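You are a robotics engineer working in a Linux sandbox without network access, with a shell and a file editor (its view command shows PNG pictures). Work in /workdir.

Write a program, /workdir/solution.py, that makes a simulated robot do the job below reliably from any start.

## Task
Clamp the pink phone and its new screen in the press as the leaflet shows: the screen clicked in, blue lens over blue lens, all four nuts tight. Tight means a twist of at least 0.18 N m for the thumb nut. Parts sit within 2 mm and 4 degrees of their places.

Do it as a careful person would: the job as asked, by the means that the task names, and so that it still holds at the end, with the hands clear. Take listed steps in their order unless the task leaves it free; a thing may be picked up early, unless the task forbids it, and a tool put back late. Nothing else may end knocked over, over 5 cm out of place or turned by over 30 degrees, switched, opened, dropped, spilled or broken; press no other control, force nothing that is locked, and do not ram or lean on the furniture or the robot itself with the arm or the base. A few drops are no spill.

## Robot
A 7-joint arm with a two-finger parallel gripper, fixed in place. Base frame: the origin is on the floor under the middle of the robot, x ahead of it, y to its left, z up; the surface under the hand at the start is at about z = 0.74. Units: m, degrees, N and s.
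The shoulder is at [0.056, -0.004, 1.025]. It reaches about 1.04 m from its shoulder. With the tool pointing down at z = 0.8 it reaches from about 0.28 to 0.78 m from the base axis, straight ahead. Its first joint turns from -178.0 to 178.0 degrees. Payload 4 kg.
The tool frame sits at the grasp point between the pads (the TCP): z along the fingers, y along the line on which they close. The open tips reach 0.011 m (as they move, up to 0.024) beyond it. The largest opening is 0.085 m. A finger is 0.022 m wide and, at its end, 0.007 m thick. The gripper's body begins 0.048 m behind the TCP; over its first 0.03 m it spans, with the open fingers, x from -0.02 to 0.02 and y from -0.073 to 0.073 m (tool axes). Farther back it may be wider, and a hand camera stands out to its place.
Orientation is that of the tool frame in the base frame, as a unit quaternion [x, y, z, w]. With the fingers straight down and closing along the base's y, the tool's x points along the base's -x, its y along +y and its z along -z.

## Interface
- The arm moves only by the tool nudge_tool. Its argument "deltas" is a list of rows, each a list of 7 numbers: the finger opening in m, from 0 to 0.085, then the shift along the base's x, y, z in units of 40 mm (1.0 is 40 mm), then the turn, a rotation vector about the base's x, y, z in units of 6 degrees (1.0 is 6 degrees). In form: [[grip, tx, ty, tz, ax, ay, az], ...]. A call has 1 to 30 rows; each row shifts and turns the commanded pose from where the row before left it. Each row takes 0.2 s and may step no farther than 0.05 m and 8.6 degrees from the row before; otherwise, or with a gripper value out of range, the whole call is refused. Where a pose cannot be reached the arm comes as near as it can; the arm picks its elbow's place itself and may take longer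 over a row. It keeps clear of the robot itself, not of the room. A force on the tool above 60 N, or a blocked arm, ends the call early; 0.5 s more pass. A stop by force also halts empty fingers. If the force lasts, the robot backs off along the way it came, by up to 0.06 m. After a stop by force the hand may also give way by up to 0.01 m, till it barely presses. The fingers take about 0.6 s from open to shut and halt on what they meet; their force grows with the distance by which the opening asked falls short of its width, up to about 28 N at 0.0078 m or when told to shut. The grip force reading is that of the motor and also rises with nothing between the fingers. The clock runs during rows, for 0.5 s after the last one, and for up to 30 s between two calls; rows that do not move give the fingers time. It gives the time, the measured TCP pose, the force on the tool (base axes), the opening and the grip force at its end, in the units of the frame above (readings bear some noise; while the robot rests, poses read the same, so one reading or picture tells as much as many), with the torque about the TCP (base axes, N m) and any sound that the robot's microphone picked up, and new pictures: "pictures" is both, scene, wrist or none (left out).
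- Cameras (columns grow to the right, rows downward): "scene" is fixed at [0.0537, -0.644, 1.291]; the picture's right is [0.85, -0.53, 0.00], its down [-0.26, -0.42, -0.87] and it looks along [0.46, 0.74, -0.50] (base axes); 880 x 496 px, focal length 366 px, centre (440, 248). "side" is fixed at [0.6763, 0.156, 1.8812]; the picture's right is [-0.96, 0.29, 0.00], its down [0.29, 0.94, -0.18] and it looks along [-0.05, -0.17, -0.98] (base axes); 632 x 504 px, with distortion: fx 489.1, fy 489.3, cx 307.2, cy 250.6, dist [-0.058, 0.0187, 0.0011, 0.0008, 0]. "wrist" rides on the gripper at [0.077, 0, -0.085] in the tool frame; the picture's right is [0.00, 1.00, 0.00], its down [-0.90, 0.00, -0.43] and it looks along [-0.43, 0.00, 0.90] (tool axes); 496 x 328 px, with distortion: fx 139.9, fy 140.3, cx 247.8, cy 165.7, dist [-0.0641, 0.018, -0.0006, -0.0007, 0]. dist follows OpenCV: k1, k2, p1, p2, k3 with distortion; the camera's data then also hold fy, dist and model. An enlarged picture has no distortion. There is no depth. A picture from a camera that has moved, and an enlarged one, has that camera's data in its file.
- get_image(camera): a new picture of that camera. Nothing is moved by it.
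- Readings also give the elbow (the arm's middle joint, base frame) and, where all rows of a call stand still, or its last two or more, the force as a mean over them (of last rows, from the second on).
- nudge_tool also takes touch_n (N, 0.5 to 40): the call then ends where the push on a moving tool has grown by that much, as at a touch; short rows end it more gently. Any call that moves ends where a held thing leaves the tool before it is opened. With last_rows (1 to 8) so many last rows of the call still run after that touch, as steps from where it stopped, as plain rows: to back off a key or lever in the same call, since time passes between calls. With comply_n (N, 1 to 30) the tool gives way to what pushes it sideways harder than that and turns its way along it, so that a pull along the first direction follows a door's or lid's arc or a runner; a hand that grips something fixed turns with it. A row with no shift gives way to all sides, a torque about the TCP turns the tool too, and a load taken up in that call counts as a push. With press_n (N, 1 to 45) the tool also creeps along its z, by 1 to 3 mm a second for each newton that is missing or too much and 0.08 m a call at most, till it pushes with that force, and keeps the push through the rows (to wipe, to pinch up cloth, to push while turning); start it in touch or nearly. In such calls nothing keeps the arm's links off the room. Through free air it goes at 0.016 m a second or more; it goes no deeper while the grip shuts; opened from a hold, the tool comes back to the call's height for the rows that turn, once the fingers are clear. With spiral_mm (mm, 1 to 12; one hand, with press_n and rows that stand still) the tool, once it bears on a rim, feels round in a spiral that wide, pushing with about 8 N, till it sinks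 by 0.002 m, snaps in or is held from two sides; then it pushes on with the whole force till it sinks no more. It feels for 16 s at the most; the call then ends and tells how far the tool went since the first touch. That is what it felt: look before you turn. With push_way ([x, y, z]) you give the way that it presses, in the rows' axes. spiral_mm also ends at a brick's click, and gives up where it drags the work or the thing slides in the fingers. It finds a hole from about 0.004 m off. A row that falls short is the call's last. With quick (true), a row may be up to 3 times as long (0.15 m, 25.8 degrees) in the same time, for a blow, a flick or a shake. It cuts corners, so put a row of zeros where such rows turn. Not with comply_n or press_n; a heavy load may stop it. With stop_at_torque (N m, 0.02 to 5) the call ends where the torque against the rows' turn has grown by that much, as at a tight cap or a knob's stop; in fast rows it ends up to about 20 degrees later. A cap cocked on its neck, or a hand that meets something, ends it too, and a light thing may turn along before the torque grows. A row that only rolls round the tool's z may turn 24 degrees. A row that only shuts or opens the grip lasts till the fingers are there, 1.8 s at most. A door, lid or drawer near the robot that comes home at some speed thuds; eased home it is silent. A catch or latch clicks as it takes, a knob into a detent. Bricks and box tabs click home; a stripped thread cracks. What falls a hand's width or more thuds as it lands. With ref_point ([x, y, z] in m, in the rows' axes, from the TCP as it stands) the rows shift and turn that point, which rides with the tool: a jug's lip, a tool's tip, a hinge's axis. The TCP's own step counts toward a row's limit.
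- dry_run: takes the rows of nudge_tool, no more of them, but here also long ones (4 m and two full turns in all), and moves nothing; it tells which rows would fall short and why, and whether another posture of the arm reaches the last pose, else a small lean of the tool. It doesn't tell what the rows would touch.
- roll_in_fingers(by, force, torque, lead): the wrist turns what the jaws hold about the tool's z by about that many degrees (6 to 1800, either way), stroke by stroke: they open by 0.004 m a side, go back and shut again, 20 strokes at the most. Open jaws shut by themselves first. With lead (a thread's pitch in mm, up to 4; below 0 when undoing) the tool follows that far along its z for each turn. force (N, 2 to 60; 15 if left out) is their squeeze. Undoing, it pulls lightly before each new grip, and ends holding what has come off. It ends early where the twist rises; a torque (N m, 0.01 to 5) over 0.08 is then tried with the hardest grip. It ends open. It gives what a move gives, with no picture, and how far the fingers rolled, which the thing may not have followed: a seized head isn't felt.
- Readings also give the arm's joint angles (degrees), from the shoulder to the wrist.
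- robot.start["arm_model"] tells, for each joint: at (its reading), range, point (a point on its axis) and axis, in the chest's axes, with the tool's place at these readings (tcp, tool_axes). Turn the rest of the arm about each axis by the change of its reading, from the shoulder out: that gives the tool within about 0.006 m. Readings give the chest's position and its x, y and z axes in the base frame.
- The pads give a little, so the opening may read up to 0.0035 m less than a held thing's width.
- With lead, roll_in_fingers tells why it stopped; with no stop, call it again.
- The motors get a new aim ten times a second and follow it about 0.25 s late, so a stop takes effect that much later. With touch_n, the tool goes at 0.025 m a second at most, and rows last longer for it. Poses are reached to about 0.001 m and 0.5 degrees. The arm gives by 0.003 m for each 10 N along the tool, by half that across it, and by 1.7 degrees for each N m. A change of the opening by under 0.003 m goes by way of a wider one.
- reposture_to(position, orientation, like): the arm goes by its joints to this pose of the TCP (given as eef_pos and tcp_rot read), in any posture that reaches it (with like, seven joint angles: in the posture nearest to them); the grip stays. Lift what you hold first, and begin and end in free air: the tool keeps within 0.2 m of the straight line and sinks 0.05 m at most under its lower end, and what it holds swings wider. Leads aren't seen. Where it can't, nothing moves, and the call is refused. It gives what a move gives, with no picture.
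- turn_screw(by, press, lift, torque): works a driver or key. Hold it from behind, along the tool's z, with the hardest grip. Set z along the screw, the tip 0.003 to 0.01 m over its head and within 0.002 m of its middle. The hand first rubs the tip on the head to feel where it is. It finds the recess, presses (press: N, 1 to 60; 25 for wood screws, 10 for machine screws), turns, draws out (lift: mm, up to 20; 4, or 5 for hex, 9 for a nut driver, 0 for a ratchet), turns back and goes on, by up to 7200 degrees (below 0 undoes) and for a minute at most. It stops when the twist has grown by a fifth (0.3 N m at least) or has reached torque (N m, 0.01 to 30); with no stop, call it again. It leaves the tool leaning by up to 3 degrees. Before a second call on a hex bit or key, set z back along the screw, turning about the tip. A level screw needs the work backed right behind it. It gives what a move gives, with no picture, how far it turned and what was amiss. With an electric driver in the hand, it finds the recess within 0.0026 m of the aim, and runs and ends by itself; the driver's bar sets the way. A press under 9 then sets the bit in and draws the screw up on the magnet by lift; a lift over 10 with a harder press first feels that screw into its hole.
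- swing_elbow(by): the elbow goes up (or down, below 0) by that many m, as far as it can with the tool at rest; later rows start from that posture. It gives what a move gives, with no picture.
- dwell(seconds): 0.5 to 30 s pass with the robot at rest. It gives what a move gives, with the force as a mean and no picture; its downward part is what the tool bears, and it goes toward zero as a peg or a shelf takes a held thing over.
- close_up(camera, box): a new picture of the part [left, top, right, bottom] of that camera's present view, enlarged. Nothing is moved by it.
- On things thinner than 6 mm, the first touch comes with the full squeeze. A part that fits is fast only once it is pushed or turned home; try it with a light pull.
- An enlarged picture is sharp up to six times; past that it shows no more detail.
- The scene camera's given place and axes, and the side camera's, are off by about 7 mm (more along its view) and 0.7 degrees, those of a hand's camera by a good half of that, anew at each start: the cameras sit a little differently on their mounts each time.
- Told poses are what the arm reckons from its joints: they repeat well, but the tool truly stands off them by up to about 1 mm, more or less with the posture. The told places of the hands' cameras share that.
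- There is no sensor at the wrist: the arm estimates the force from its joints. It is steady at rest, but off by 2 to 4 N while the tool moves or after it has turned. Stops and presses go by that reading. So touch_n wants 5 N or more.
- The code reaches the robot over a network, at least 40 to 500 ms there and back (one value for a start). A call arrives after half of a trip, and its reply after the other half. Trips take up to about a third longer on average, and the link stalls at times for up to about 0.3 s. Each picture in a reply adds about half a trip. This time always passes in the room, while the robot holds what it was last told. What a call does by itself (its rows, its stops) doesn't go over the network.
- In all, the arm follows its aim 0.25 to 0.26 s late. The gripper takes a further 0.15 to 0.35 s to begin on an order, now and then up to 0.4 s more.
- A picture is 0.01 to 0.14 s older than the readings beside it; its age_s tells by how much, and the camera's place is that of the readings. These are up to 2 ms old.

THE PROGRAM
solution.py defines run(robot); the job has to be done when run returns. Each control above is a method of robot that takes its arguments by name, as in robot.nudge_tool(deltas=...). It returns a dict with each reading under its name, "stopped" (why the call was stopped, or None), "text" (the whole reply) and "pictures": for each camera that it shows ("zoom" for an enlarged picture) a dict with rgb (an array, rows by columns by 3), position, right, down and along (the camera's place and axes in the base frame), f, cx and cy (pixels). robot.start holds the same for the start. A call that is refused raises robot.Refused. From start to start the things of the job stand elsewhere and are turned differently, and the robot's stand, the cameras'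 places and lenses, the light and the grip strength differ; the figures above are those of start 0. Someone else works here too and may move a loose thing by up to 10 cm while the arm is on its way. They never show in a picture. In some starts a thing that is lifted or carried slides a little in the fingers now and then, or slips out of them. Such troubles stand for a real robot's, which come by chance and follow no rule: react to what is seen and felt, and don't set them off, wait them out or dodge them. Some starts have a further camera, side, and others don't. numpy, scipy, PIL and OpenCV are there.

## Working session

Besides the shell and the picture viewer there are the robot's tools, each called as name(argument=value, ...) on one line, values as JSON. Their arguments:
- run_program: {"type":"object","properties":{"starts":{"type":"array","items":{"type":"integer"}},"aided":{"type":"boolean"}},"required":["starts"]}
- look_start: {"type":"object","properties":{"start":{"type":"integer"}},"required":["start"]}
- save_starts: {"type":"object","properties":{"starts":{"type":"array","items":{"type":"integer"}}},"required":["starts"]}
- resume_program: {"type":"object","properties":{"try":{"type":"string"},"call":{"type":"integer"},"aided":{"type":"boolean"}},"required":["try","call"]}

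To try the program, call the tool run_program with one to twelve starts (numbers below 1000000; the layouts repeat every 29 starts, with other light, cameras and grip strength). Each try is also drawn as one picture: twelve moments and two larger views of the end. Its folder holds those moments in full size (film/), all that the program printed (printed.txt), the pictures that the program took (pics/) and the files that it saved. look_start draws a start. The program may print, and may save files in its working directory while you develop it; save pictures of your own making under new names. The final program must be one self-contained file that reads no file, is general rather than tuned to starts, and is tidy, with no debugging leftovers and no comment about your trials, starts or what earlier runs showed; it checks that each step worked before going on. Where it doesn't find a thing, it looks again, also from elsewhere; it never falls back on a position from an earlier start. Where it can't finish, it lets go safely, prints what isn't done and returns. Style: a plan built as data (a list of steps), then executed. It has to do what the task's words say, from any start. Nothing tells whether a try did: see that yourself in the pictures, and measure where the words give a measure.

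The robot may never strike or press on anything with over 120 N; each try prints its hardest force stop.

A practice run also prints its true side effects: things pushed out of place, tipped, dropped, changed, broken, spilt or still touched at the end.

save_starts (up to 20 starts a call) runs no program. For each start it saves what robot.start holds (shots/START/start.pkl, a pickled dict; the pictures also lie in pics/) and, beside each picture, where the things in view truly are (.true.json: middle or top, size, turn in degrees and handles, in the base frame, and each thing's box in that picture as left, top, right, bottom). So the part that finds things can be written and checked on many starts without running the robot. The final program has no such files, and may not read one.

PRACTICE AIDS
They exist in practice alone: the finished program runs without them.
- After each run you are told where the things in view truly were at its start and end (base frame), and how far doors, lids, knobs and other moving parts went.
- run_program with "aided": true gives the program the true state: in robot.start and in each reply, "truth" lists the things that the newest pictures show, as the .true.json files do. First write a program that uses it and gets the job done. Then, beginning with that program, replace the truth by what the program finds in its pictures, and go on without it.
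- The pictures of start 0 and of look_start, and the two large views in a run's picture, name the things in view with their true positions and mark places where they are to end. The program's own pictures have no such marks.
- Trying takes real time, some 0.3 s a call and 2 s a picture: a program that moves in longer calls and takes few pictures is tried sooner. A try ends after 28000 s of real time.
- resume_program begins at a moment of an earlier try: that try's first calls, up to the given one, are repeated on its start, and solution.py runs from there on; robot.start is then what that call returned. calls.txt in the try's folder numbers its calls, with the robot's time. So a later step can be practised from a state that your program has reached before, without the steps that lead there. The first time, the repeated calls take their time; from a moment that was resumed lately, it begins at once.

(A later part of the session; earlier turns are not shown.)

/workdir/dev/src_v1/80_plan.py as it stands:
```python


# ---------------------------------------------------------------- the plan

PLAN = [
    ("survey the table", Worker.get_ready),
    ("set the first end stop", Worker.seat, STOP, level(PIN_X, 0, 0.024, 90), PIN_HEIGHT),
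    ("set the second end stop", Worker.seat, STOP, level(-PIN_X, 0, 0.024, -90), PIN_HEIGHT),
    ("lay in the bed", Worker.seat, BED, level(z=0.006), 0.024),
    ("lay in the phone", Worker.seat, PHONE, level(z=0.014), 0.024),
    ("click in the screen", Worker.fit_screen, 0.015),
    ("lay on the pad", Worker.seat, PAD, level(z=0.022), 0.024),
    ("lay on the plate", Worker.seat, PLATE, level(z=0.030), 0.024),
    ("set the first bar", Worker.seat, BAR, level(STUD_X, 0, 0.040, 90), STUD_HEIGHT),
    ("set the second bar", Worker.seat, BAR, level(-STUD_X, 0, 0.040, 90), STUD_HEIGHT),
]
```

run_program(starts=[0,1,4,5], aided=true)

```text
start 0: the program ran to its end; ended at 2746 s after 1624 calls; force stops 0; side effects: none; picture: runs/021_start0/film.png
truly, at the start (base frame, m): end stop middle [0.837, -0.378, 0.752], turned -176.0 degrees; end stop middle [0.651, 0.385, 0.752], turned 97.0 degrees; silicone bed middle [0.478, 0.146, 0.754], turned -74.0 degrees; pink phone body middle [0.563, 0.17, 0.755], turned -74.0 degrees; pressing pad middle [0.539, -0.301, 0.754], turned -88.0 degrees; pressure plate middle [0.627, -0.297, 0.755], turned -88.0 degrees; cross bar middle [0.693, -0.295, 0.756], turned -88.0 degrees; cross bar middle [0.741, -0.293, 0.756], turned -88.0 degrees; white phone screen middle [0.647, 0.195, 0.752], turned -74.0 degrees; thumb nut middle [0.748, 0.015, 0.747], turned 57.0 degrees; thumb nut middle [0.451, -0.18, 0.747], turned -130.0 degrees; thumb nut middle [0.76, 0.088, 0.747], turned 87.0 degrees; thumb nut middle [0.732, -0.159, 0.747], turned -105.0 degrees; phone parts board middle [0.563, 0.17, 0.745], turned -74.0 degrees
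truly, at the end (base frame, m): end stop middle [0.64, 0.042, 0.766], turned 90.0 degrees; end stop middle [0.639, -0.102, 0.766], turned -89.0 degrees; silicone bed middle [0.639, -0.029, 0.757], turned 90.0 degrees; pink phone body middle [0.64, -0.029, 0.764], turned -90.0 degrees; pressing pad middle [0.639, -0.029, 0.772], turned -90.0 degrees; pressure plate middle [0.639, -0.029, 0.78], turned -90.0 degrees; cross bar middle [0.64, -0.065, 0.79], turned 0.0 degrees; cross bar middle [0.641, 0.005, 0.789], turned 0.0 degrees; white phone screen middle [0.64, -0.029, 0.768], turned -90.0 degrees; thumb nut middle [0.593, 0.006, 0.806], turned -158.0 degrees; thumb nut middle [0.687, -0.066, 0.799], turned -132.0 degrees; thumb nut middle [0.687, 0.006, 0.806], turned -45.0 degrees; thumb nut middle [0.593, -0.066, 0.806], turned -112.0 degrees; screen press leaflet middle [0.889, -0.03, 0.873], turned -90.0 degrees; press parts board middle [0.627, -0.297, 0.745], turned -88.0 degrees; phone parts board middle [0.563, 0.17, 0.745], turned -74.0 degrees
truly, parts that move: light switch rocker turns from -7 (shut) to 7 (open) degrees: 7 at the start, 7 to 7 on the way, 7 at the end
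@125 lay in the bed: the arm stopped short (stopped in row 27: the held thing left the tool; the commanded pose is now the measured one
@165 lay in the bed: the silicone bed is not in the fingers
@207 lay in the bed: the silicone bed is not in the fingers
@383 lay on the plate: the pressure plate is not in the fingers
@441 lay on the plate: the pressure plate is not in the fingers
@471 lay on the plate: the pressure plate is not where it was seen
@684 set nut 4 on its stud: the arm stopped short (stopped in row 2: the held thing left the tool; the commanded pose is now the measur
@860 run down nut 1: the nut does not come tight
@1013 run down nut 1: the nut does not come tight
@1165 run down nut 1: the nut does not come tight
@1318 run down nut 1: the nut does not come tight
@1470 run down nut 1: the nut does not come tight
@1623 run down nut 1: the nut does not come tight
FAILED at 14
real 3383s cpu 147s

start 1: the program ran to its end; ended at 1060 s after 631 calls; force stops 0; side effects: none; picture: runs/021_start1/film.png
truly, at the start (base frame, m): end stop middle [0.815, -0.103, 0.752], turned 171.0 degrees; end stop middle [0.634, 0.558, 0.752], turned -48.0 degrees; silicone bed middle [0.551, 0.394, 0.754], turned -90.0 degrees; pink phone body middle [0.639, 0.393, 0.755], turned -90.0 degrees; pressing pad middle [0.542, -0.065, 0.754], turned -90.0 degrees; pressure plate middle [0.63, -0.065, 0.755], turned -90.0 degrees; cross bar middle [0.696, -0.065, 0.756], turned -90.0 degrees; cross bar middle [0.744, -0.065, 0.756], turned -90.0 degrees; white phone screen middle [0.727, 0.393, 0.752], turned -90.0 degrees; thumb nut middle [0.549, 0.16, 0.747], turned 134.0 degrees; thumb nut middle [0.351, 0.104, 0.747], turned 108.0 degrees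; thumb nut middle [0.523, 0.078, 0.747], turned 38.0 degrees; thumb nut middle [0.513, 0.25, 0.747], turned 32.0 degrees; press parts board middle [0.63, -0.065, 0.745], turned -90.0 degrees
truly, at the end (base frame, m): end stop middle [0.64, 0.099, 0.766], turned -91.0 degrees; end stop middle [0.64, 0.242, 0.766], turned 90.0 degrees; silicone bed middle [0.641, 0.171, 0.757], turned -90.0 degrees; pink phone body middle [0.641, 0.17, 0.764], turned -90.0 degrees; pressing pad middle [0.641, 0.171, 0.772], turned 90.0 degrees; pressure plate middle [0.641, 0.17, 0.78], turned 90.0 degrees; cross bar middle [0.641, 0.135, 0.789], turned 0.0 degrees; cross bar middle [0.64, 0.206, 0.789], turned 0.0 degrees; white phone screen middle [0.641, 0.17, 0.768], turned -90.0 degrees; thumb nut middle [0.593, 0.206, 0.806], turned 165.0 degrees; thumb nut middle [0.687, 0.206, 0.806], turned 99.0 degrees; thumb nut middle [0.687, 0.134, 0.804], turned 32.0 degrees; thumb nut middle [0.593, 0.134, 0.806], turned 19.0 degrees; press parts board middle [0.63, -0.065, 0.745], turned -90.0 degrees; screen press leaflet middle [0.889, 0.17, 0.873], turned -90.0 degrees
@58 set the first end stop: the end stop is not in the fingers
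@335 lay on the plate: the pressure plate does not lie in the fingers as expected
@542 set nut 4 on its stud: the thumb nut is not where it was seen
@605 run down nut 1: the arm stopped short (out of reach)
@610 run down nut 1: the arm stopped short (out of reach)
@615 run down nut 1: the arm stopped short (out of reach)
@620 run down nut 1: the arm stopped short (out of reach)
@625 run down nut 1: the arm stopped short (out of reach)
@630 run down nut 1: the arm stopped short (out of reach)
FAILED at 14
real 1092s cpu 74s

start 4: the program ran to its end; ended at 2392 s after 1450 calls; force stops 0; side effects: none; picture: runs/021_start4/film.png
truly, at the start (base frame, m): end stop middle [0.752, -0.161, 0.752], turned -140.0 degrees; end stop middle [0.707, 0.62, 0.752], turned -86.0 degrees; silicone bed middle [0.538, 0.487, 0.754], turned -104.0 degrees; pink phone body middle [0.623, 0.466, 0.755], turned -104.0 degrees; pressing pad middle [0.541, -0.015, 0.754], turned -87.0 degrees; pressure plate middle [0.629, -0.011, 0.755], turned -87.0 degrees; cross bar middle [0.695, -0.008, 0.756], turned -87.0 degrees; cross bar middle [0.743, -0.006, 0.756], turned -87.0 degrees; white phone screen middle [0.709, 0.445, 0.752], turned -104.0 degrees; thumb nut middle [0.753, 0.241, 0.747], turned -94.0 degrees; thumb nut middle [0.524, 0.238, 0.747], turned -77.0 degrees; thumb nut middle [0.458, 0.148, 0.747], turned -91.0 degrees; thumb nut middle [0.545, -0.157, 0.747], turned 136.0 degrees; press parts board middle [0.629, -0.011, 0.745], turned -87.0 degrees
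truly, at the end (base frame, m): end stop middle [0.639, 0.149, 0.766], turned -89.0 degrees; end stop middle [0.64, 0.292, 0.766], turned 90.0 degrees; silicone bed middle [0.639, 0.221, 0.757], turned -90.0 degrees; pink phone body middle [0.639, 0.221, 0.764], turned -90.0 degrees; pressing pad middle [0.639, 0.221, 0.772], turned 90.0 degrees; pressure plate middle [0.64, 0.221, 0.78], turned 90.0 degrees; cross bar middle [0.64, 0.184, 0.79], turned 1.0 degrees; cross bar middle [0.639, 0.256, 0.789], turned 0.0 degrees; white phone screen middle [0.639, 0.221, 0.768], turned -90.0 degrees; thumb nut middle [0.687, 0.256, 0.806], turned -36.0 degrees; thumb nut middle [0.593, 0.184, 0.806], turned -81.0 degrees; thumb nut middle [0.687, 0.184, 0.799], turned 17.0 degrees; thumb nut middle [0.593, 0.256, 0.806], turned 166.0 degrees; screen press leaflet middle [0.889, 0.22, 0.873], turned -90.0 degrees; press parts board middle [0.629, -0.011, 0.745], turned -87.0 degrees; phone parts board middle [0.623, 0.466, 0.745], turned -104.0 degrees
@312 lay on the plate: the pressure plate does not lie in the fingers as expected
@686 run down nut 1: the nut does not come tight
@838 run down nut 1: the nut does not come tight
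@991 run down nut 1: the nut does not come tight
@1143 run down nut 1: the nut does not come tight
@1296 run down nut 1: the nut does not come tight
@1449 run down nut 1: the nut does not come tight
FAILED at 14
real 3543s cpu 54s

start 5: the program ran to its end; ended at 2906 s after 1407 calls; force stops 0; side effects: none; picture: runs/021_start5/film.png
truly, at the start (base frame, m): end stop middle [0.684, -0.318, 0.752], turned -7.0 degrees; end stop middle [0.863, 0.437, 0.752], turned 143.0 degrees; silicone bed middle [0.529, 0.364, 0.754], turned -86.0 degrees; pink phone body middle [0.617, 0.371, 0.755], turned -86.0 degrees; pressing pad middle [0.499, -0.146, 0.754], turned -78.0 degrees; pressure plate middle [0.585, -0.127, 0.755], turned -78.0 degrees; cross bar middle [0.65, -0.114, 0.756], turned -78.0 degrees; cross bar middle [0.697, -0.104, 0.756], turned -78.0 degrees; white phone screen middle [0.705, 0.377, 0.752], turned -86.0 degrees; thumb nut middle [0.435, 0.026, 0.747], turned -86.0 degrees; thumb nut middle [0.457, 0.129, 0.747], turned 80.0 degrees; thumb nut middle [0.412, 0.139, 0.747], turned 3.0 degrees; thumb nut middle [0.746, 0.182, 0.747], turned -15.0 degrees; phone parts board middle [0.617, 0.371, 0.745], turned -86.0 degrees; press parts board middle [0.585, -0.127, 0.745], turned -78.0 degrees; screen press leaflet middle [0.882, 0.103, 0.873], turned -90.0 degrees
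truly, at the end (base frame, m): end stop middle [0.639, 0.048, 0.766], turned -89.0 degrees; end stop middle [0.64, 0.192, 0.766], turned 90.0 degrees; silicone bed middle [0.639, 0.121, 0.757], turned -90.0 degrees; pink phone body middle [0.639, 0.121, 0.764], turned -90.0 degrees; pressing pad middle [0.64, 0.121, 0.772], turned 90.0 degrees; pressure plate middle [0.64, 0.121, 0.78], turned 90.0 degrees; cross bar middle [0.64, 0.084, 0.79], turned 1.0 degrees; cross bar middle [0.639, 0.155, 0.789], turned 0.0 degrees; white phone screen middle [0.639, 0.121, 0.768], turned -90.0 degrees; thumb nut middle [0.687, 0.084, 0.799], turned -14.0 degrees; thumb nut middle [0.593, 0.084, 0.806], turned 45.0 degrees; thumb nut middle [0.593, 0.156, 0.806], turned 11.0 degrees; thumb nut middle [0.687, 0.156, 0.806], turned -72.0 degrees; screen press leaflet middle [0.882, 0.103, 0.873], turned -90.0 degrees; press parts board middle [0.585, -0.128, 0.745], turned -78.0 degrees; phone parts board middle [0.617, 0.371, 0.745], turned -86.0 degrees
truly, parts that move: light switch rocker turns from -7 (shut) to 7 (open) degrees: 7 at the start, 7 to 7 on the way, 7 at the end
@281 lay on the plate: the pressure plate does not lie in the fingers as expected
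@643 run down nut 1: the nut does not come tight
@795 run down nut 1: the nut does not come tight
@947 run down nut 1: the nut does not come tight
@1099 run down nut 1: the nut does not come tight
@1253 run down nut 1: the nut does not come tight
@1406 run down nut 1: the nut does not come tight
FAILED at 14
real 3972s cpu 53s
```

```bash
cd /workdir; ls; ls runs | tail -30; wc -l dev/src/*.py; grep -n "screw\|roll_in" runs/021_start0/trace.txt | head -20
```

```text
dev
pics
runs
shots
solution.py
start0
006_start0
006_start13
006_start6
007_start0
008_start0
009_start0
010_start0
011_start0
012_start0
013_start0
014_start0
015_start0
016_start0
017_start0
018_start0
019_start0
020_start1
020_start10
020_start2
020_start3
020_start4
020_start5
020_start6
020_start7
020_start8
020_start9
021_start0
021_start1
021_start4
021_start5
   15 dev/src/00_head.py
   65 dev/src/10_geom.py
  156 dev/src/20_arm.py
   80 dev/src/30_cam.py
  152 dev/src/40_kinds.py
  288 dev/src/50_fit.py
  147 dev/src/60_bench.py
   44 dev/src/65_grip.py
  240 dev/src/70_work.py
  180 dev/src/75_build.py
   50 dev/src/80_plan.py
 1417 total
```

```bash
cd /workdir; cat dev/src/75_build.py; cat dev/src/80_plan.py
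```

```text
# ---------------------------------------------------------------- the steps of the job

class Worker(Handler):
    """Each step raises Trouble unless it is seen or felt to have worked, and may then be begun again."""

    def get_ready(self):
        """Find the press, calibrate the camera on it, feel its height, and find the leaflet and the parts."""
        arm, bench, camera = self.arm, self.bench, self.camera
        tools = self.lookouts()
        arm.grip = WIDEST
        arm.command("reposture_to", position=tools[0][:3, 3].tolist(),
                    orientation=Rotation.from_matrix(tools[0][:3, :3]).as_quat().tolist(),
                    like=[arm.bearing(tools[0][:3, 3]), 35, 0, 60, 0, 80, 90])
        views = self.survey(tools)
        top = TABLE_HEIGHT + PRESS.thickness
        seen = max((sighting for view in views for sighting in find([view], PRESS, [top], 1, 0.01, 0.5)),
                   key=lambda sighting: sighting.quality, default=None)
        if not seen or seen.quality < 0.4:
            raise Trouble("the press is not seen")
        press = level(*seen.pose[:2, 3], top, wrap(yaw_of(seen.pose) + 90, 180) - 90)
        close = []
        for x, y, height, heading in ((0.05, -0.06, 0.16, 180), (0.03, 0.02, 0.11, 180), (0.06, -0.06, 0.11, 90),
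                                      (-0.06, -0.06, 0.13, 90), (-0.05, -0.06, 0.16, 0), (-0.03, 0.02, 0.11, 0)):
            arm.sweep(press @ level(x, y, height, heading) @ FINGERS_DOWN)
            arm.rest(1)
            close.append(camera.look_at(carry(press, PRESS.points), 0.025))
        press = calibrate(camera, close, press)
        arm.line(press @ level(z=0.1) @ FINGERS_DOWN)
        press = shifted(press, UP * self.feel_top(press, 0.01))
        arm.lift(0.05)
        bench.press = calibrate(camera, close, press)
        bench.map_table(views)
        bench.find_leaflet(views)
        bench.take_stock(views)

    def recover(self):
        """After a mishap, empty the hand and see where everything is now."""
        if self.bench.leaflet is None:
            self.arm.lift(max(0.0, TABLE_HEIGHT + 0.2 - self.arm.aim[2, 3]))
        else:
            self.free_hand()
            self.look_round()

    # -- building up the stack

    def line_up(self, place, rise):
        """Hold the part that high above its place in the press; returns the tool's pose with the part home."""
        expect(self.arm.line(shifted(self.bench.press @ place @ inverse(self.in_hand), UP * rise), 0.01))
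        self.check_hold()
        return self.look_in_hand() @ place @ inverse(self.in_hand)

    def insert(self, kind, place, rim, short=0.0):
        """Fetch a part, lower it past the rim to its place, or at most `short` of it, and let it go."""
        arm, press = self.arm, self.bench.press
        turns = [0.0] if kind.lens else np.arange(0.0, 360.0, kind.period)
        place = inverse(press) @ self.fetch(kind, [press @ place @ level(yaw=yaw) for yaw in turns])
        part, bottom = self.held, place[2, 3] - kind.thickness
        over, enough = STUD_HEIGHT + 0.02 - bottom, short + min(0.003, (rim - bottom) / 2)
        self.travel(shifted(press @ place @ inverse(self.in_hand), UP * over))
        self.line_up(place, over)
        for attempt in range(6):
            home = self.line_up(place, rim - bottom + 0.005)
            arm.settle(shifted(home, UP * (rim - bottom + 0.0018)), 0.0 if kind is NUT else kind.radius)
            arm.lower(home[2, 3] - 0.004)
            self.check_hold()
            if attempt and arm.pose[2, 3] - home[2, 3] > enough:
                arm.rest(2, press_n=12, spiral_mm=3)
                self.check_hold()
            if arm.pose[2, 3] - home[2, 3] <= enough:
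                self.let_go()
                return part
            arm.lift(home[2, 3] + rim - bottom + 0.01 - arm.pose[2, 3], 0.003)
            arm.aim = arm.pose
        raise Trouble(f"the {kind.name} does not go into its place")

    def hover(self, part, target):
        """Hold the open hand over a place in the press, and return what lies about there."""
        grip, _ = self.upright_way(part, shifted(target, UP * 0.05), [target]) or (None, None)
        if grip is None:
            raise Trouble("the hand cannot get over the press")
        self.arm.grip = grip.opening
        self.travel(shifted(target @ grip.hold, UP * 0.04))

    def seen_at(self, part, target):
        seen = self.inspect(part, 0.004, 0.002, 1.0)
        return seen.outline * seen.looks > 0.3 and seen.stray(target) < 0.004

    def seat(self, kind, place, rim):
        """Put a part in its place, unless it has fallen there."""
        bench = self.bench
        target, depth = bench.press @ place, rim - place[2, 3] + kind.thickness
        part = next((part for part in bench.loose if part.kind is kind and part.stray(target) < 0.008), None)
        if part:
            self.hover(part, target)
        if not (part and self.seen_at(part, target) and self.feel_top(target) < min(0.002, depth / 3)):
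            part = self.insert(kind, place, rim)
            if not self.seen_at(part, target) or (depth < 0.004 and self.feel_top(target) > depth / 3):
                raise Trouble(f"the {kind.name} does not sit in its place")
        part.pose = target
        bench.loose.remove(part)
        bench.seated.append(part)

    def coax(self, part, target):
        """Slide a part to its place under two finger tips and push it down; returns how high it then stands."""
        arm, spread = self.arm, 0.025
        top = level(*part.pose[:2, 3], part.pose[2, 3] + tip_reach(spread), yaw_of(arm.aim)) @ FINGERS_DOWN
        slide = level(*target[:2, 3], 0, yaw_of(target)) @ inverse(level(*part.pose[:2, 3], 0, yaw_of(part.pose)))
        arm.set_grip(spread)
        expect(arm.line(shifted(top, UP * 0.006), 0.005, touch_n=10))
        arm.lower(target[2, 3] + tip_reach(spread) - 0.005)
        arm.lift(-0.002)
        goal = (slide @ arm.pose)[:3, 3]
        arm.line(slide @ arm.aim, 0.0005)
        for _ in range(4):
            behind = (goal - arm.pose[:3, 3]) * (1, 1, 0)
            if np.linalg.norm(behind) > 0.0003:
                arm.line(shifted(arm.aim, behind), 0.0005)
        arm.lift(-0.008, 0.001)
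        height = arm.pose[2, 3] - tip_reach(spread) - target[2, 3]
        arm.lift(0.012, 0.002)
        arm.grip = 0.07
        arm.lift(0.033, 0.005)
        arm.aim = arm.pose
        return height

    def fit_screen(self, height):
        """Lay the screen on the phone, lens over lens, and press it till it clicks."""
        arm, bench = self.arm, self.bench
        phone = bench.seated[-1]
        screen = next((part for part in bench.loose if part.kind is SCREEN and part.stray(phone.pose) < 0.02), None)
        if screen:
            self.hover(screen, phone.pose)
        else:
            self.hover(phone, phone.pose)
            seen = self.inspect(phone, 0.002, 0.0003, 0.1)
            if seen.stray(phone.pose) > 0.004:
                raise Trouble("the phone does not lie as it should")
            phone.pose, arm.heard = seen.pose, ""
        target = level(*phone.pose[:2, 3], bench.press[2, 3] + height, yaw_of(phone.pose))
        screen = screen or self.insert(SCREEN, inverse(bench.press) @ target, 0.024, 0.004)
        for _ in range(8):
            seen = self.inspect(screen, 0.004, 0.002, 1.0)
            if seen.quality < 0.3 or seen.stray(target) > 0.02:
                raise Trouble("the screen does not lie on the phone, lens over lens")
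            screen.pose = seen.pose
            if self.coax(screen, target) < 0.001 and "snap" in arm.heard:
                bench.loose.remove(screen)
                bench.seated.append(screen)
                return
        raise Trouble("the screen does not click in")

    # -- clamping

    def screw(self, place, torque):
        """Turn the nut on a stud down to its place, till the twist has risen to the torque."""
        arm, bench = self.arm, self.bench
        target = bench.press @ place
        nut = min((part for part in bench.seated if part.kind is NUT), key=lambda part: part.stray(target))
        grip = min(upright_grips(NUT), key=lambda grip: abs(arm.split(target @ grip.hold)[1]))
        for _ in range(10):
            tool = level(*target[:2, 3], nut.pose[2, 3], yaw_of(target)) @ grip.hold
            arm.grip = grip.opening
            self.travel(shifted(tool, UP * 0.02))
            if arm.lower(tool[2, 3], 0.003, 10) or arm.settle(tool, 0.0, 0.0008):
                raise Trouble("the fingers met something on their way to the nut")
            reading = arm.command("roll_in_fingers", by=720, lead=THREAD_PITCH * 1000, torque=torque)
            arm.grip = grip.opening
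            arm.lift(0.03)
            arm.aim = arm.pose
            height = self.feel_top(target, 0.008)
            nut.pose = shifted(target, UP * height)
            if "twist" in (reading["stopped"] or "") and height < 0.001:
                return
        raise Trouble("the nut does not come tight")

    def withdraw(self):
        self.arm.grip = WIDEST
        self.travel(self.lookouts()[2])


# ---------------------------------------------------------------- the plan

STUDS = CORNERS * (STUD_X, STUD_Y)      # in crosswise order
NUT_SET, NUT_DOWN = 0.0605, 0.054       # the top of a nut where its thread begins, and on the bar
SNUG, TIGHT = 0.06, 0.3                 # N m

# A place is the pose of a part's top face in the press; after it comes the height of the rim to be passed.
PLAN = [
    ("survey the table", Worker.get_ready),
    ("set the first end stop", Worker.seat, STOP, level(PIN_X, 0, 0.024, 90), PIN_HEIGHT),
    ("set the second end stop", Worker.seat, STOP, level(-PIN_X, 0, 0.024, -90), PIN_HEIGHT),
    ("lay in the bed", Worker.seat, BED, level(z=0.006), STOP.thickness),
    ("lay in the phone", Worker.seat, PHONE, level(z=0.014), STOP.thickness),
    ("click in the screen", Worker.fit_screen, 0.015),
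    ("lay on the pad", Worker.seat, PAD, level(z=0.022), STOP.thickness),
    ("lay on the plate", Worker.seat, PLATE, level(z=0.030), STOP.thickness),
    ("set the first bar", Worker.seat, BAR, level(STUD_X, 0, 0.040, 90), STUD_HEIGHT),
    ("set the second bar", Worker.seat, BAR, level(-STUD_X, 0, 0.040, 90), STUD_HEIGHT),
    *((f"set nut {number} on its stud", Worker.seat, NUT, level(*stud, NUT_SET), STUD_HEIGHT)
      for number, stud in enumerate(STUDS, 1)),
    *((f"{verb} nut {number}", Worker.screw, level(*stud, NUT_DOWN), torque)
      for verb, torque in (("run down", SNUG), ("tighten", TIGHT)) for number, stud in enumerate(STUDS, 1)),
    ("take the hand away", Worker.withdraw),
]
ATTEMPTS = 6


def carry_out(robot, worker, title, action, *arguments):
    """Do one step, looking round and beginning again after a mishap; True if it got done."""
    for attempt in range(ATTEMPTS):
        try:
            if attempt:
                worker.recover()
            action(worker, *arguments)
            return True
        except (Trouble, robot.Refused) as trouble:
            print(f"{title}: {trouble}")
    return False


def run(robot):
    worker = Worker(robot)
    for number, step in enumerate(PLAN):
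        if not carry_out(robot, worker, *step):
            carry_out(robot, worker, "let go", Worker.recover)
            print("Not done:", "; ".join(title for title, *_ in PLAN[number:]))
            return
    print("The phone and its screen are clamped in the press.")
```

```bash
cd /workdir; cat dev/src/00_head.py dev/src/10_geom.py dev/src/20_arm.py dev/src/30_cam.py dev/src/40_kinds.py
```

```text
"""Clamp a phone and its new screen in the screen press, in the order of the leaflet.

The hand camera surveys the table and is calibrated on the press. Each part is then measured by its
edges before it is gripped, again in the fingers together with the press, and once more after it has
been let go. Lengths are in m, angles in degrees; poses are 4 x 4 matrices.
"""
from dataclasses import dataclass
from itertools import cycle, product

import cv2
import numpy as np
from scipy.ndimage import gaussian_filter1d, maximum_filter1d
from scipy.optimize import least_squares
from scipy.spatial.transform import Rotation


# ---------------------------------------------------------------- poses

UP = np.array([0.0, 0.0, 1.0])


class Trouble(Exception):
    """A step did not work out."""


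def turn(vector):
    return Rotation.from_rotvec(vector, degrees=True).as_matrix()


def turn_of(matrix):
    return Rotation.from_matrix(matrix[:3, :3]).as_rotvec(degrees=True)


def pose(position=(0, 0, 0), rotation=np.eye(3)):
    result = np.eye(4)
    result[:3, :3], result[:3, 3] = rotation, position
    return result


def level(x=0.0, y=0.0, z=0.0, yaw=0.0):
    return pose((x, y, z), turn(UP * yaw))


def shifted(frame, by):
    return pose(frame[:3, 3] + by, frame[:3, :3])


def inverse(frame):
    return pose(-frame[:3, :3].T @ frame[:3, 3], frame[:3, :3].T)


def carry(frame, points):
    return np.asarray(points) @ frame[:3, :3].T + frame[:3, 3]


def yaw_of(frame):
    return np.degrees(np.arctan2(frame[1, 0], frame[0, 0]))


def tilt_of(frame):
    return np.degrees(np.arccos(min(1.0, abs(frame[2, 2]))))


def wrap(angle, period=360.0):
    return (angle + period / 2) % period - period / 2


def gap(frame, other):
    """Shift and rotation vector, in base axes, that take one pose to the other."""
    return other[:3, 3] - frame[:3, 3], turn_of(other[:3, :3] @ frame[:3, :3].T)


def between(frame, other, share):
    shift, rotation = gap(frame, other)
    return pose(frame[:3, 3] + share * shift, turn(share * rotation) @ frame[:3, :3])


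def ramp(value, low, high):
    return np.clip((value - low) / (high - low), 0.0, 1.0)


# ---------------------------------------------------------------- the arm

FINGERS_DOWN = pose(rotation=np.diag([1.0, -1.0, -1.0]))    # with the camera on the +x side
WIDEST = 0.085
ROLL_LIMIT = 150.0      # keeps the last joint off its end


def tip_reach(opening):
    """How far the finger tips stand beyond the TCP; they swing on links as they close."""
    link = 0.05715
    return 0.0241 - link + np.sqrt(link ** 2 - (opening / 2 - 0.0055) ** 2)


def hand_boxes(opening):
    """The hand as boxes (lowest corner, highest corner) in the tool frame, the fingers' first."""
    tip, inner = tip_reach(opening), opening / 2
    boxes = []
    for half, near, far, back, front in ((0.011, inner, inner + 0.008, tip - 0.02, tip),
                                         (0.012, inner, inner + 0.015, tip - 0.045, tip - 0.02),
                                         (0.020, inner / 2, inner + 0.032, -0.08, tip - 0.042)):
        boxes += [((-half, near, back), (half, far, front)), ((-half, -far, back), (half, -near, front))]
    boxes += [((-0.020, -0.066, -0.10), (0.020, 0.066, -0.048)),     # palm and knuckles
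              ((-0.045, -0.047, -0.31), (0.045, 0.047, -0.065)),     # wrist
              ((0.030, -0.047, -0.18), (0.100, 0.047, -0.065))]      # camera
    return np.array(boxes)


class Arm:
    """Moves the tool by rows and keeps track of the commanded pose."""

    def __init__(self, robot):
        self.robot = robot
        self.reading = robot.start
        self.aim = self.pose
        self.grip = WIDEST
        self.heard = ""
        model = robot.start["arm_model"]
        joints = np.array(model["point"]) @ np.array(robot.start["chest axes"]) + robot.start["chest position"]
        self.shoulder = np.array([*joints[0][:2], joints[1][2]])
        self.hand_length = np.linalg.norm(np.subtract(model["tcp"], model["point"][5]))
        self.reach = np.linalg.norm(joints[3] - joints[1]) + np.linalg.norm(joints[5] - joints[3]) - 0.018

    @property
    def pose(self):
        return pose(self.reading["eef_pos"], Rotation.from_quat(self.reading["tcp_rot"]).as_matrix())

    @property
    def opening(self):
        return self.reading["grip_width"]

    def wrist(self, tool):
        return tool[:3, 3] - self.hand_length * tool[:3, 2]

    def bearing(self, point):
        return np.degrees(np.arctan2(point[1] - self.shoulder[1], point[0] - self.shoulder[0]))

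    def split(self, tool):
        """The tool's lean from straight down (a rotation vector) and its heading from the arm's bearing."""
        axis = np.cross(-UP, tool[:3, 2])
        sine = np.linalg.norm(axis)
        lean = axis / max(sine, 1e-9) * np.degrees(np.arctan2(sine, -tool[2, 2]))
        return lean, wrap(yaw_of(turn(-lean) @ tool[:3, :3]) - self.bearing(self.wrist(tool)))

    def can_reach(self, tool):
        span = self.wrist(tool) - self.shoulder
        return (np.linalg.norm(span) < self.reach and np.linalg.norm(span[:2]) > 0.25
                and abs(self.split(tool)[1]) < ROLL_LIMIT)

    def command(self, name, **arguments):
        """Any call after which the commanded pose is to be taken as the measured one."""
        self.reading = getattr(self.robot, name)(**arguments)
        self.aim = self.pose
        return self.reading

    def follow(self, poses, **options):
        """Go through the poses, one row each. Returns why the arm stopped short, or None."""
        for first in range(0, len(poses), 30):
            path = [self.aim, *poses[first:first + 30]]
            rows = [[self.grip, *(shift / 0.04).tolist(), *(rotation / 6).tolist()]
                    for shift, rotation in map(gap, path, path[1:])]
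            self.reading = self.robot.nudge_tool(deltas=rows, **options)
            self.aim, stopped = path[-1], self.reading["stopped"]
            self.heard += str(self.reading.get("heard", ""))
            if stopped and "on the row's line" in stopped:
                self.aim = min((between(start, end, share) for start, end in zip(path, path[1:])
                                for share in np.linspace(0, 1, 11)),
                               key=lambda frame: np.linalg.norm(gap(frame, self.pose)[0]))
                return stopped
            if stopped or any(key.startswith("out of reach") for key in self.reading):
                self.aim = self.pose
                return stopped or "out of reach"
        return None

    def line(self, target, step=0.02, **options):
        shift, rotation = gap(self.aim, target)
        count = max(1, int(np.ceil(max(np.linalg.norm(shift) / step, np.linalg.norm(rotation) / 5))))
        return self.follow([between(self.aim, target, (row + 1) / count) for row in range(count)], **options)

    def rest(self, rows=2, **options):
        return self.follow([self.aim] * rows, **options)

    def lift(self, by, step=0.01):
        return self.line(shifted(self.aim, UP * by), step)

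    def lower(self, height, step=0.001, touch_n=6):
        """Go straight down to that height or till the tool bears, going on after a graze; True if it bears."""
        for _ in range(8):
            before = self.pose[2, 3]
            if not self.line(shifted(self.aim, UP * (height - self.aim[2, 3])), step, touch_n=touch_n):
                return False
            if before - self.pose[2, 3] < 0.0006:
                break
        return True

    def trim(self):
        """In free air, take up half of the difference between the measured and the commanded pose."""
        self.aim = between(self.aim, self.pose, 0.5)

    def settle(self, target, radius, within=0.0004):
        """Come so near the target that no point within the radius is off by more; the joints stick a little."""
        stopped = self.line(target, 0.005, touch_n=10)
        for attempt in range(12):
            shift, rotation = gap(self.pose, target)
            off = max(np.linalg.norm(shift[:2]) + radius * abs(np.radians(rotation[2])), abs(shift[2]) * 0.7)
            if stopped or off < within * (1 + attempt / 10):
                break
            self.trim()
            stopped = self.line(target)
        return stopped

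        self.grip = float(np.clip(opening, 0.0, WIDEST))
        self.rest(3)

    def sweep_path(self, start, target, step, roll=None):
        """Poses from start to target with the wrist on a line, the hand rolling the way its joint allows."""
        (lean0, heading0), (lean1, heading1) = self.split(start), self.split(target)
        if roll is not None:
            heading0 = roll + wrap(heading0 - roll)
        wrist0, wrist1 = self.wrist(start), self.wrist(target)
        yaw0, yaw1 = heading0 + self.bearing(wrist0), heading1 + self.bearing(wrist1)
        size = max(np.linalg.norm(wrist1 - wrist0) + self.hand_length * np.radians(np.linalg.norm(lean1 - lean0)),
                   (abs(yaw1 - yaw0) + np.linalg.norm(lean1 - lean0)) * 0.005)
        count = int(np.ceil(size / step)) + 1
        poses = []
        for part in np.interp(np.arange(1, count + 1), (0, 1, count - 1, count), (0, 0.5, count - 1.5, count - 1)):
            part /= max(count - 1, 1)
            rotation = turn(lean0 + part * (lean1 - lean0)) @ turn(UP * (yaw0 + part * (yaw1 - yaw0)))
            rotation = rotation @ FINGERS_DOWN[:3, :3]
            poses.append(pose(wrist0 + part * (wrist1 - wrist0) + self.hand_length * rotation[:, 2], rotation))
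        return poses + [target]

    def sweep(self, target, step=0.04):
        return self.follow(self.sweep_path(self.aim, target, step, self.reading["joint angles"][6]))


# ---------------------------------------------------------------- the hand camera

def camera_pose(picture):
    axes = np.array([picture["right"], picture["down"], picture["along"]]).T
    return pose(picture["position"], Rotation.from_matrix(axes).as_matrix())


class Camera:
    """The hand camera; `error` is how it truly sits against its told place."""

    def __init__(self, robot, arm):
        self.robot, self.arm = robot, arm
        self.lens = robot.start["pictures"]["wrist"]
        self.mount = inverse(arm.pose) @ camera_pose(self.lens)
        self.error = np.eye(4)

    def shoot(self, box):
        height, width = self.lens["rgb"].shape[:2]
        box = np.clip(np.round(box), 0, (width, height, width, height))
        picture = self.robot.close_up(camera="wrist", box=[int(edge) for edge in box])["pictures"]["zoom"]
        return View(picture, self, self.arm.opening)

    def look_at(self, points, margin=0.01):
        """An enlarged picture that holds the points."""
        local = carry(inverse(self.arm.pose @ self.mount @ self.error), points)
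        depth = np.maximum(local[:, 2:], 0.03)
        pixels = local[:, :2] / depth * self.lens["f"] + (self.lens["cx"], self.lens["cy"])
        border = margin / depth * self.lens["f"]
        size = np.array(self.lens["rgb"].shape[1::-1])
        low, high = np.clip((pixels - border).min(0), 0, size), np.clip((pixels + border).max(0), 0, size)
        half = size / 2 * max(((high - low) / size).max(), 1 / 6)
        middle = np.clip((low + high) / 2, half, size - half)
        return self.shoot((*(middle - half), *(middle + half)))

    def look_wide(self):
        """Most of the view beyond the finger tips."""
        height, width = self.lens["rgb"].shape[:2]
        return self.shoot((0.17 * width, 0, 0.83 * width, 0.62 * height))

    def tool_for(self, position, rotation):
        """The pose of the tool, so turned, that puts the camera at this position."""
        return pose(position - rotation @ self.mount[:3, 3], rotation)


class View:
    """One picture with the place it was taken from."""

    def __init__(self, picture, camera, opening):
        self.rgb = np.ascontiguousarray(picture["rgb"][..., :3], np.float32)
        self.told, self.camera, self.opening = camera_pose(picture), camera, opening
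        self.tool = self.told @ inverse(camera.mount)
        self.focal, self.centre = picture["f"], np.array([picture["cx"], picture["cy"]]) - 0.5

    @property
    def eye(self):
        return (self.told @ self.camera.error)[:3, 3]

    def project(self, points):
        local = carry(inverse(self.told @ self.camera.error), points)
        return local[..., :2] / np.maximum(local[..., 2:], 1e-3) * self.focal + self.centre

    def sample(self, pixels):
        """Colours at a two-dimensional array of pixels; NaN outside the picture."""
        pixels = np.clip(pixels, -10, 5000).astype(np.float32)
        return cv2.remap(self.rgb, pixels, None, cv2.INTER_LINEAR, borderValue=(np.nan,) * 3)

    def hidden_by(self, frame, boxes, points):
        """Which points lie behind or in any of the boxes, which are given in that frame."""
        eye, points = carry(inverse(frame), self.eye), carry(inverse(frame), points)
        hidden = np.zeros(points.shape[:-1], bool)
        for low, high in boxes:
            first, second = (low - eye) / (points - eye + 1e-12), (high - eye) / (points - eye + 1e-12)
            enter, leave = np.minimum(first, second).max(-1), np.maximum(first, second).min(-1)
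            hidden |= (enter < leave) & (enter < 1) & (leave > 0)
        return hidden

    def behind_hand(self, points):
        return self.hidden_by(self.tool, hand_boxes(self.opening)[:7], points)


# ---------------------------------------------------------------- what the things look like

def hues(rgb):
    """How much redder and how much bluer than green, as logarithms, and the brightness."""
    logs = np.log(rgb + 6.0)
    return logs[..., 0] - logs[..., 1], logs[..., 2] - logs[..., 1], rgb.mean(-1)


def purple(red, blue, _):
    return ramp(red, -0.05, 0.12) * ramp(blue, 0.18, 0.35)


def pink(red, blue, _):
    return ramp(red, 0.08, 0.25) * ramp(blue, -0.2, -0.05) * ramp(red - blue, -0.1, 0.05)


def orange(red, blue, _):
    return ramp(red, 0.1, 0.25) * ramp(-blue, 0.2, 0.45)


def brass(red, blue, light):
    glare = 0.8 * ramp(light, 225, 245)
    return np.maximum(ramp(-blue, 0.1, 0.35) * ramp(red, -0.2, -0.05) * ramp(-red, -0.5, -0.38), glare)


def azure(red, blue, light):
    return ramp(blue - red, 0.64, 0.84) * ramp(light, 25, 45)


def grey(red, blue, light):
    return ramp(-np.hypot(red, blue), -0.4, -0.22) * ramp(light, 35, 60)


def white(red, blue, light):
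    return grey(red, blue, light) * ramp(light, 50, 110)


def black(red, blue, light):
    return ramp(-light, -85, -45) * ramp(red - blue, -0.7, -0.4)


def charcoal(red, blue, light):
    return ramp(-light, -110, -75) * ramp(-np.hypot(red, blue), -0.38, -0.25)


def rectangle(length, width, corner=0.0, at=(0.0, 0.0)):
    """Anticlockwise, with the corners cut off."""
    x, y = length / 2, width / 2
    half = [(x, corner - y), (x, y - corner), (x - corner, y), (corner - x, y)]
    return np.array(half + [(-u, -v) for u, v in half]) + at


def circle(radius, at=(0.0, 0.0), sides=16):
    angles = (np.arange(sides) + 0.5) * 2 * np.pi / sides
    return radius * np.c_[np.cos(angles), np.sin(angles)] + at


def edge_points(polygon, spacing, skip_corners):
    """Points on a polygon's sides, with the direction of each side."""
    points, ways = [], []
    for start, end in zip(polygon, np.roll(polygon, -1, 0)):
        length = np.linalg.norm(end - start)
        if length < 1e-6 or (skip_corners and np.abs(end - start).min() > 1e-6):
            continue
        count = max(1, round(length / spacing))
        points += [start + (end - start) * (index + 0.5) / count for index in range(count)]
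        ways += [(end - start) / length] * count
    return np.pad(points, ((0, 0), (0, 1))), np.pad(ways, ((0, 0), (0, 1)))


def points_inside(polygon, spacing):
    low, high = polygon.min(0), polygon.max(0)
    grid = np.mgrid[low[0] + spacing / 2:high[0]:spacing, low[1] + spacing / 2:high[1]:spacing].reshape(2, -1).T
    contour = (polygon * 1000).astype(np.float32)
    keep = [cv2.pointPolygonTest(contour, tuple(point * 1000), False) > 0 for point in grid]
    return np.pad(grid[keep], ((0, 0), (0, 1)))


@dataclass(eq=False)
class Kind:
    """A flat-topped thing. Its frame lies in its top face, with x along its length."""
    name: str
    outline: np.ndarray
    thickness: float
    colour: object                  # of the top face along its edges
    period: float = 180.0           # the turn after which its outline repeats
    cutouts: tuple = ()             # holes and dark fields in the top face
    marks: tuple = ()               # (polygon, depth) of what shows in a recess
    patch: tuple = None             # (polygon, colour) by which it is told, if not the whole face
    plain: bool = False             # told by having nothing on its face
    lens: bool = False              # whether it has a blue lens at its +x end
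    grips: tuple = ()               # (heading of the hand on it, width between the fingers)
    hang: float = 0.0               # how far it is to hang below the finger tips
    slope: float = 0.0              # of a face that leans back
    blocks: tuple = ()              # (lowest, highest) corners of the areas that make it up, if not one
    rests: float = 0.0              # how high above the table it is laid out

    def __post_init__(self):
        self.radius = np.linalg.norm(self.outline, axis=1).max()
        spacing = self.radius / 28
        rim, ways = edge_points(self.outline, spacing, skip_corners=self.period >= 180)
        pieces = [(rim, ways, "top")]
        if self.thickness:
            pieces.append((rim[::2] - UP * self.thickness, ways[::2], "foot"))
        pieces += [(*edge_points(cutout[::-1], spacing * 1.5, False), "cutout") for cutout in self.cutouts]
        for polygon, depth in self.marks:
            points, ways = edge_points(polygon, spacing, True)
            pieces.append((points - UP * depth, ways, "mark"))
        lean = turn((self.slope, 0, 0)).T
        self.points = np.vstack([points for points, _, _ in pieces]) @ lean
        self.ways = np.vstack([ways for _, ways, _ in pieces]) @ lean
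        self.walls = np.cross(self.ways, UP @ lean)
        self.role = np.concatenate([[role] * len(points) for points, _, role in pieces])
        self.patch = self.patch or (self.outline, self.colour)
        self.patch_points = points_inside(self.patch[0], self.radius / 10) @ lean
        self.solid = np.vstack([self.points, points_inside(self.outline, 0.01) @ lean])
        self.boxes = np.array([((*low, -self.thickness), (*high, 0.0))
                               for low, high in self.blocks or [(self.outline.min(0), self.outline.max(0))]])


SLAB = rectangle(0.136, 0.059, 0.009)
ACROSS = (0.0, 180.0)
SPACER = 0.011
PIN_X, PIN_Y, PIN_HEIGHT = 0.0786, 0.022, 0.014
STUD_X, STUD_Y, STUD_HEIGHT = 0.036, 0.047, 0.052
THREAD_PITCH = 0.001

PRESS = Kind("press", rectangle(0.226, 0.124, 0.007), 0.014, grey)
LEAFLET = Kind("leaflet", rectangle(0.42, 0.322, 0.005, at=(0.0, 0.161)), 0.0, white, 360.0, slope=55.0)
STOP = Kind("end stop",
            np.array([(-0.0381, -0.01), (0.0381, -0.01), (0.0381, 0.024), (0.0315, 0.024), (0.0301, 0.022),
                      (0.0301, 0.01), (-0.0301, 0.01), (-0.0301, 0.022), (-0.0315, 0.024), (-0.0381, 0.024)]),
            0.024, purple, 360.0, cutouts=(circle(0.0033, (-PIN_Y, 0)), circle(0.0033, (PIN_Y, 0))),
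            grips=((0.0, 0.020), (180.0, 0.020), (90.0, 0.0762), (-90.0, 0.0762)), hang=0.006,
            blocks=(((-0.0381, -0.01), (0.0381, 0.01)), ((-0.0381, 0.01), (-0.0301, 0.024)),
                    ((0.0301, 0.01), (0.0381, 0.024))))
BED = Kind("silicone bed", SLAB, 0.006, azure, grips=tuple((way, 0.059) for way in ACROSS), hang=0.001, rests=SPACER)
PHONE = Kind("phone", SLAB, 0.008, pink, lens=True, patch=(rectangle(0.044, 0.046, at=(0.033, 0)), charcoal),
             marks=((rectangle(0.1324, 0.0557, 0.009), 0.001), (rectangle(0.062, 0.046, at=(-0.022, 0)), 0.001)),
             grips=BED.grips, hang=0.0015, rests=SPACER)
DISPLAY = rectangle(0.1084, 0.0510)
SCREEN = Kind("screen", rectangle(0.1334, 0.0563, 0.008), 0.0025, white, cutouts=(DISPLAY,), lens=True,
              patch=(DISPLAY, black), grips=tuple((way, 0.056) for way in ACROSS), hang=-0.0017, rests=SPACER)
PAD = Kind("pressing pad", SLAB, 0.007, orange, grips=BED.grips, hang=0.0015, rests=SPACER)
PLATE = Kind("pressure plate", SLAB, 0.008, grey, plain=True, grips=BED.grips, hang=0.0015, rests=SPACER)
BAR = Kind("cross bar", rectangle(0.1136, 0.0177, 0.003), 0.010, black,
           cutouts=(circle(0.0035, (-STUD_Y, 0)), circle(0.0035, (STUD_Y, 0))),
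           grips=tuple((way, 0.018) for way in ACROSS), hang=0.002, rests=SPACER)
NUT = Kind("thumb nut", circle(0.013, sides=12), 0.014, brass, 30.0, cutouts=(circle(0.0033),),
           grips=tuple((way, 0.0251) for way in range(0, 360, 30)), hang=0.003)
```

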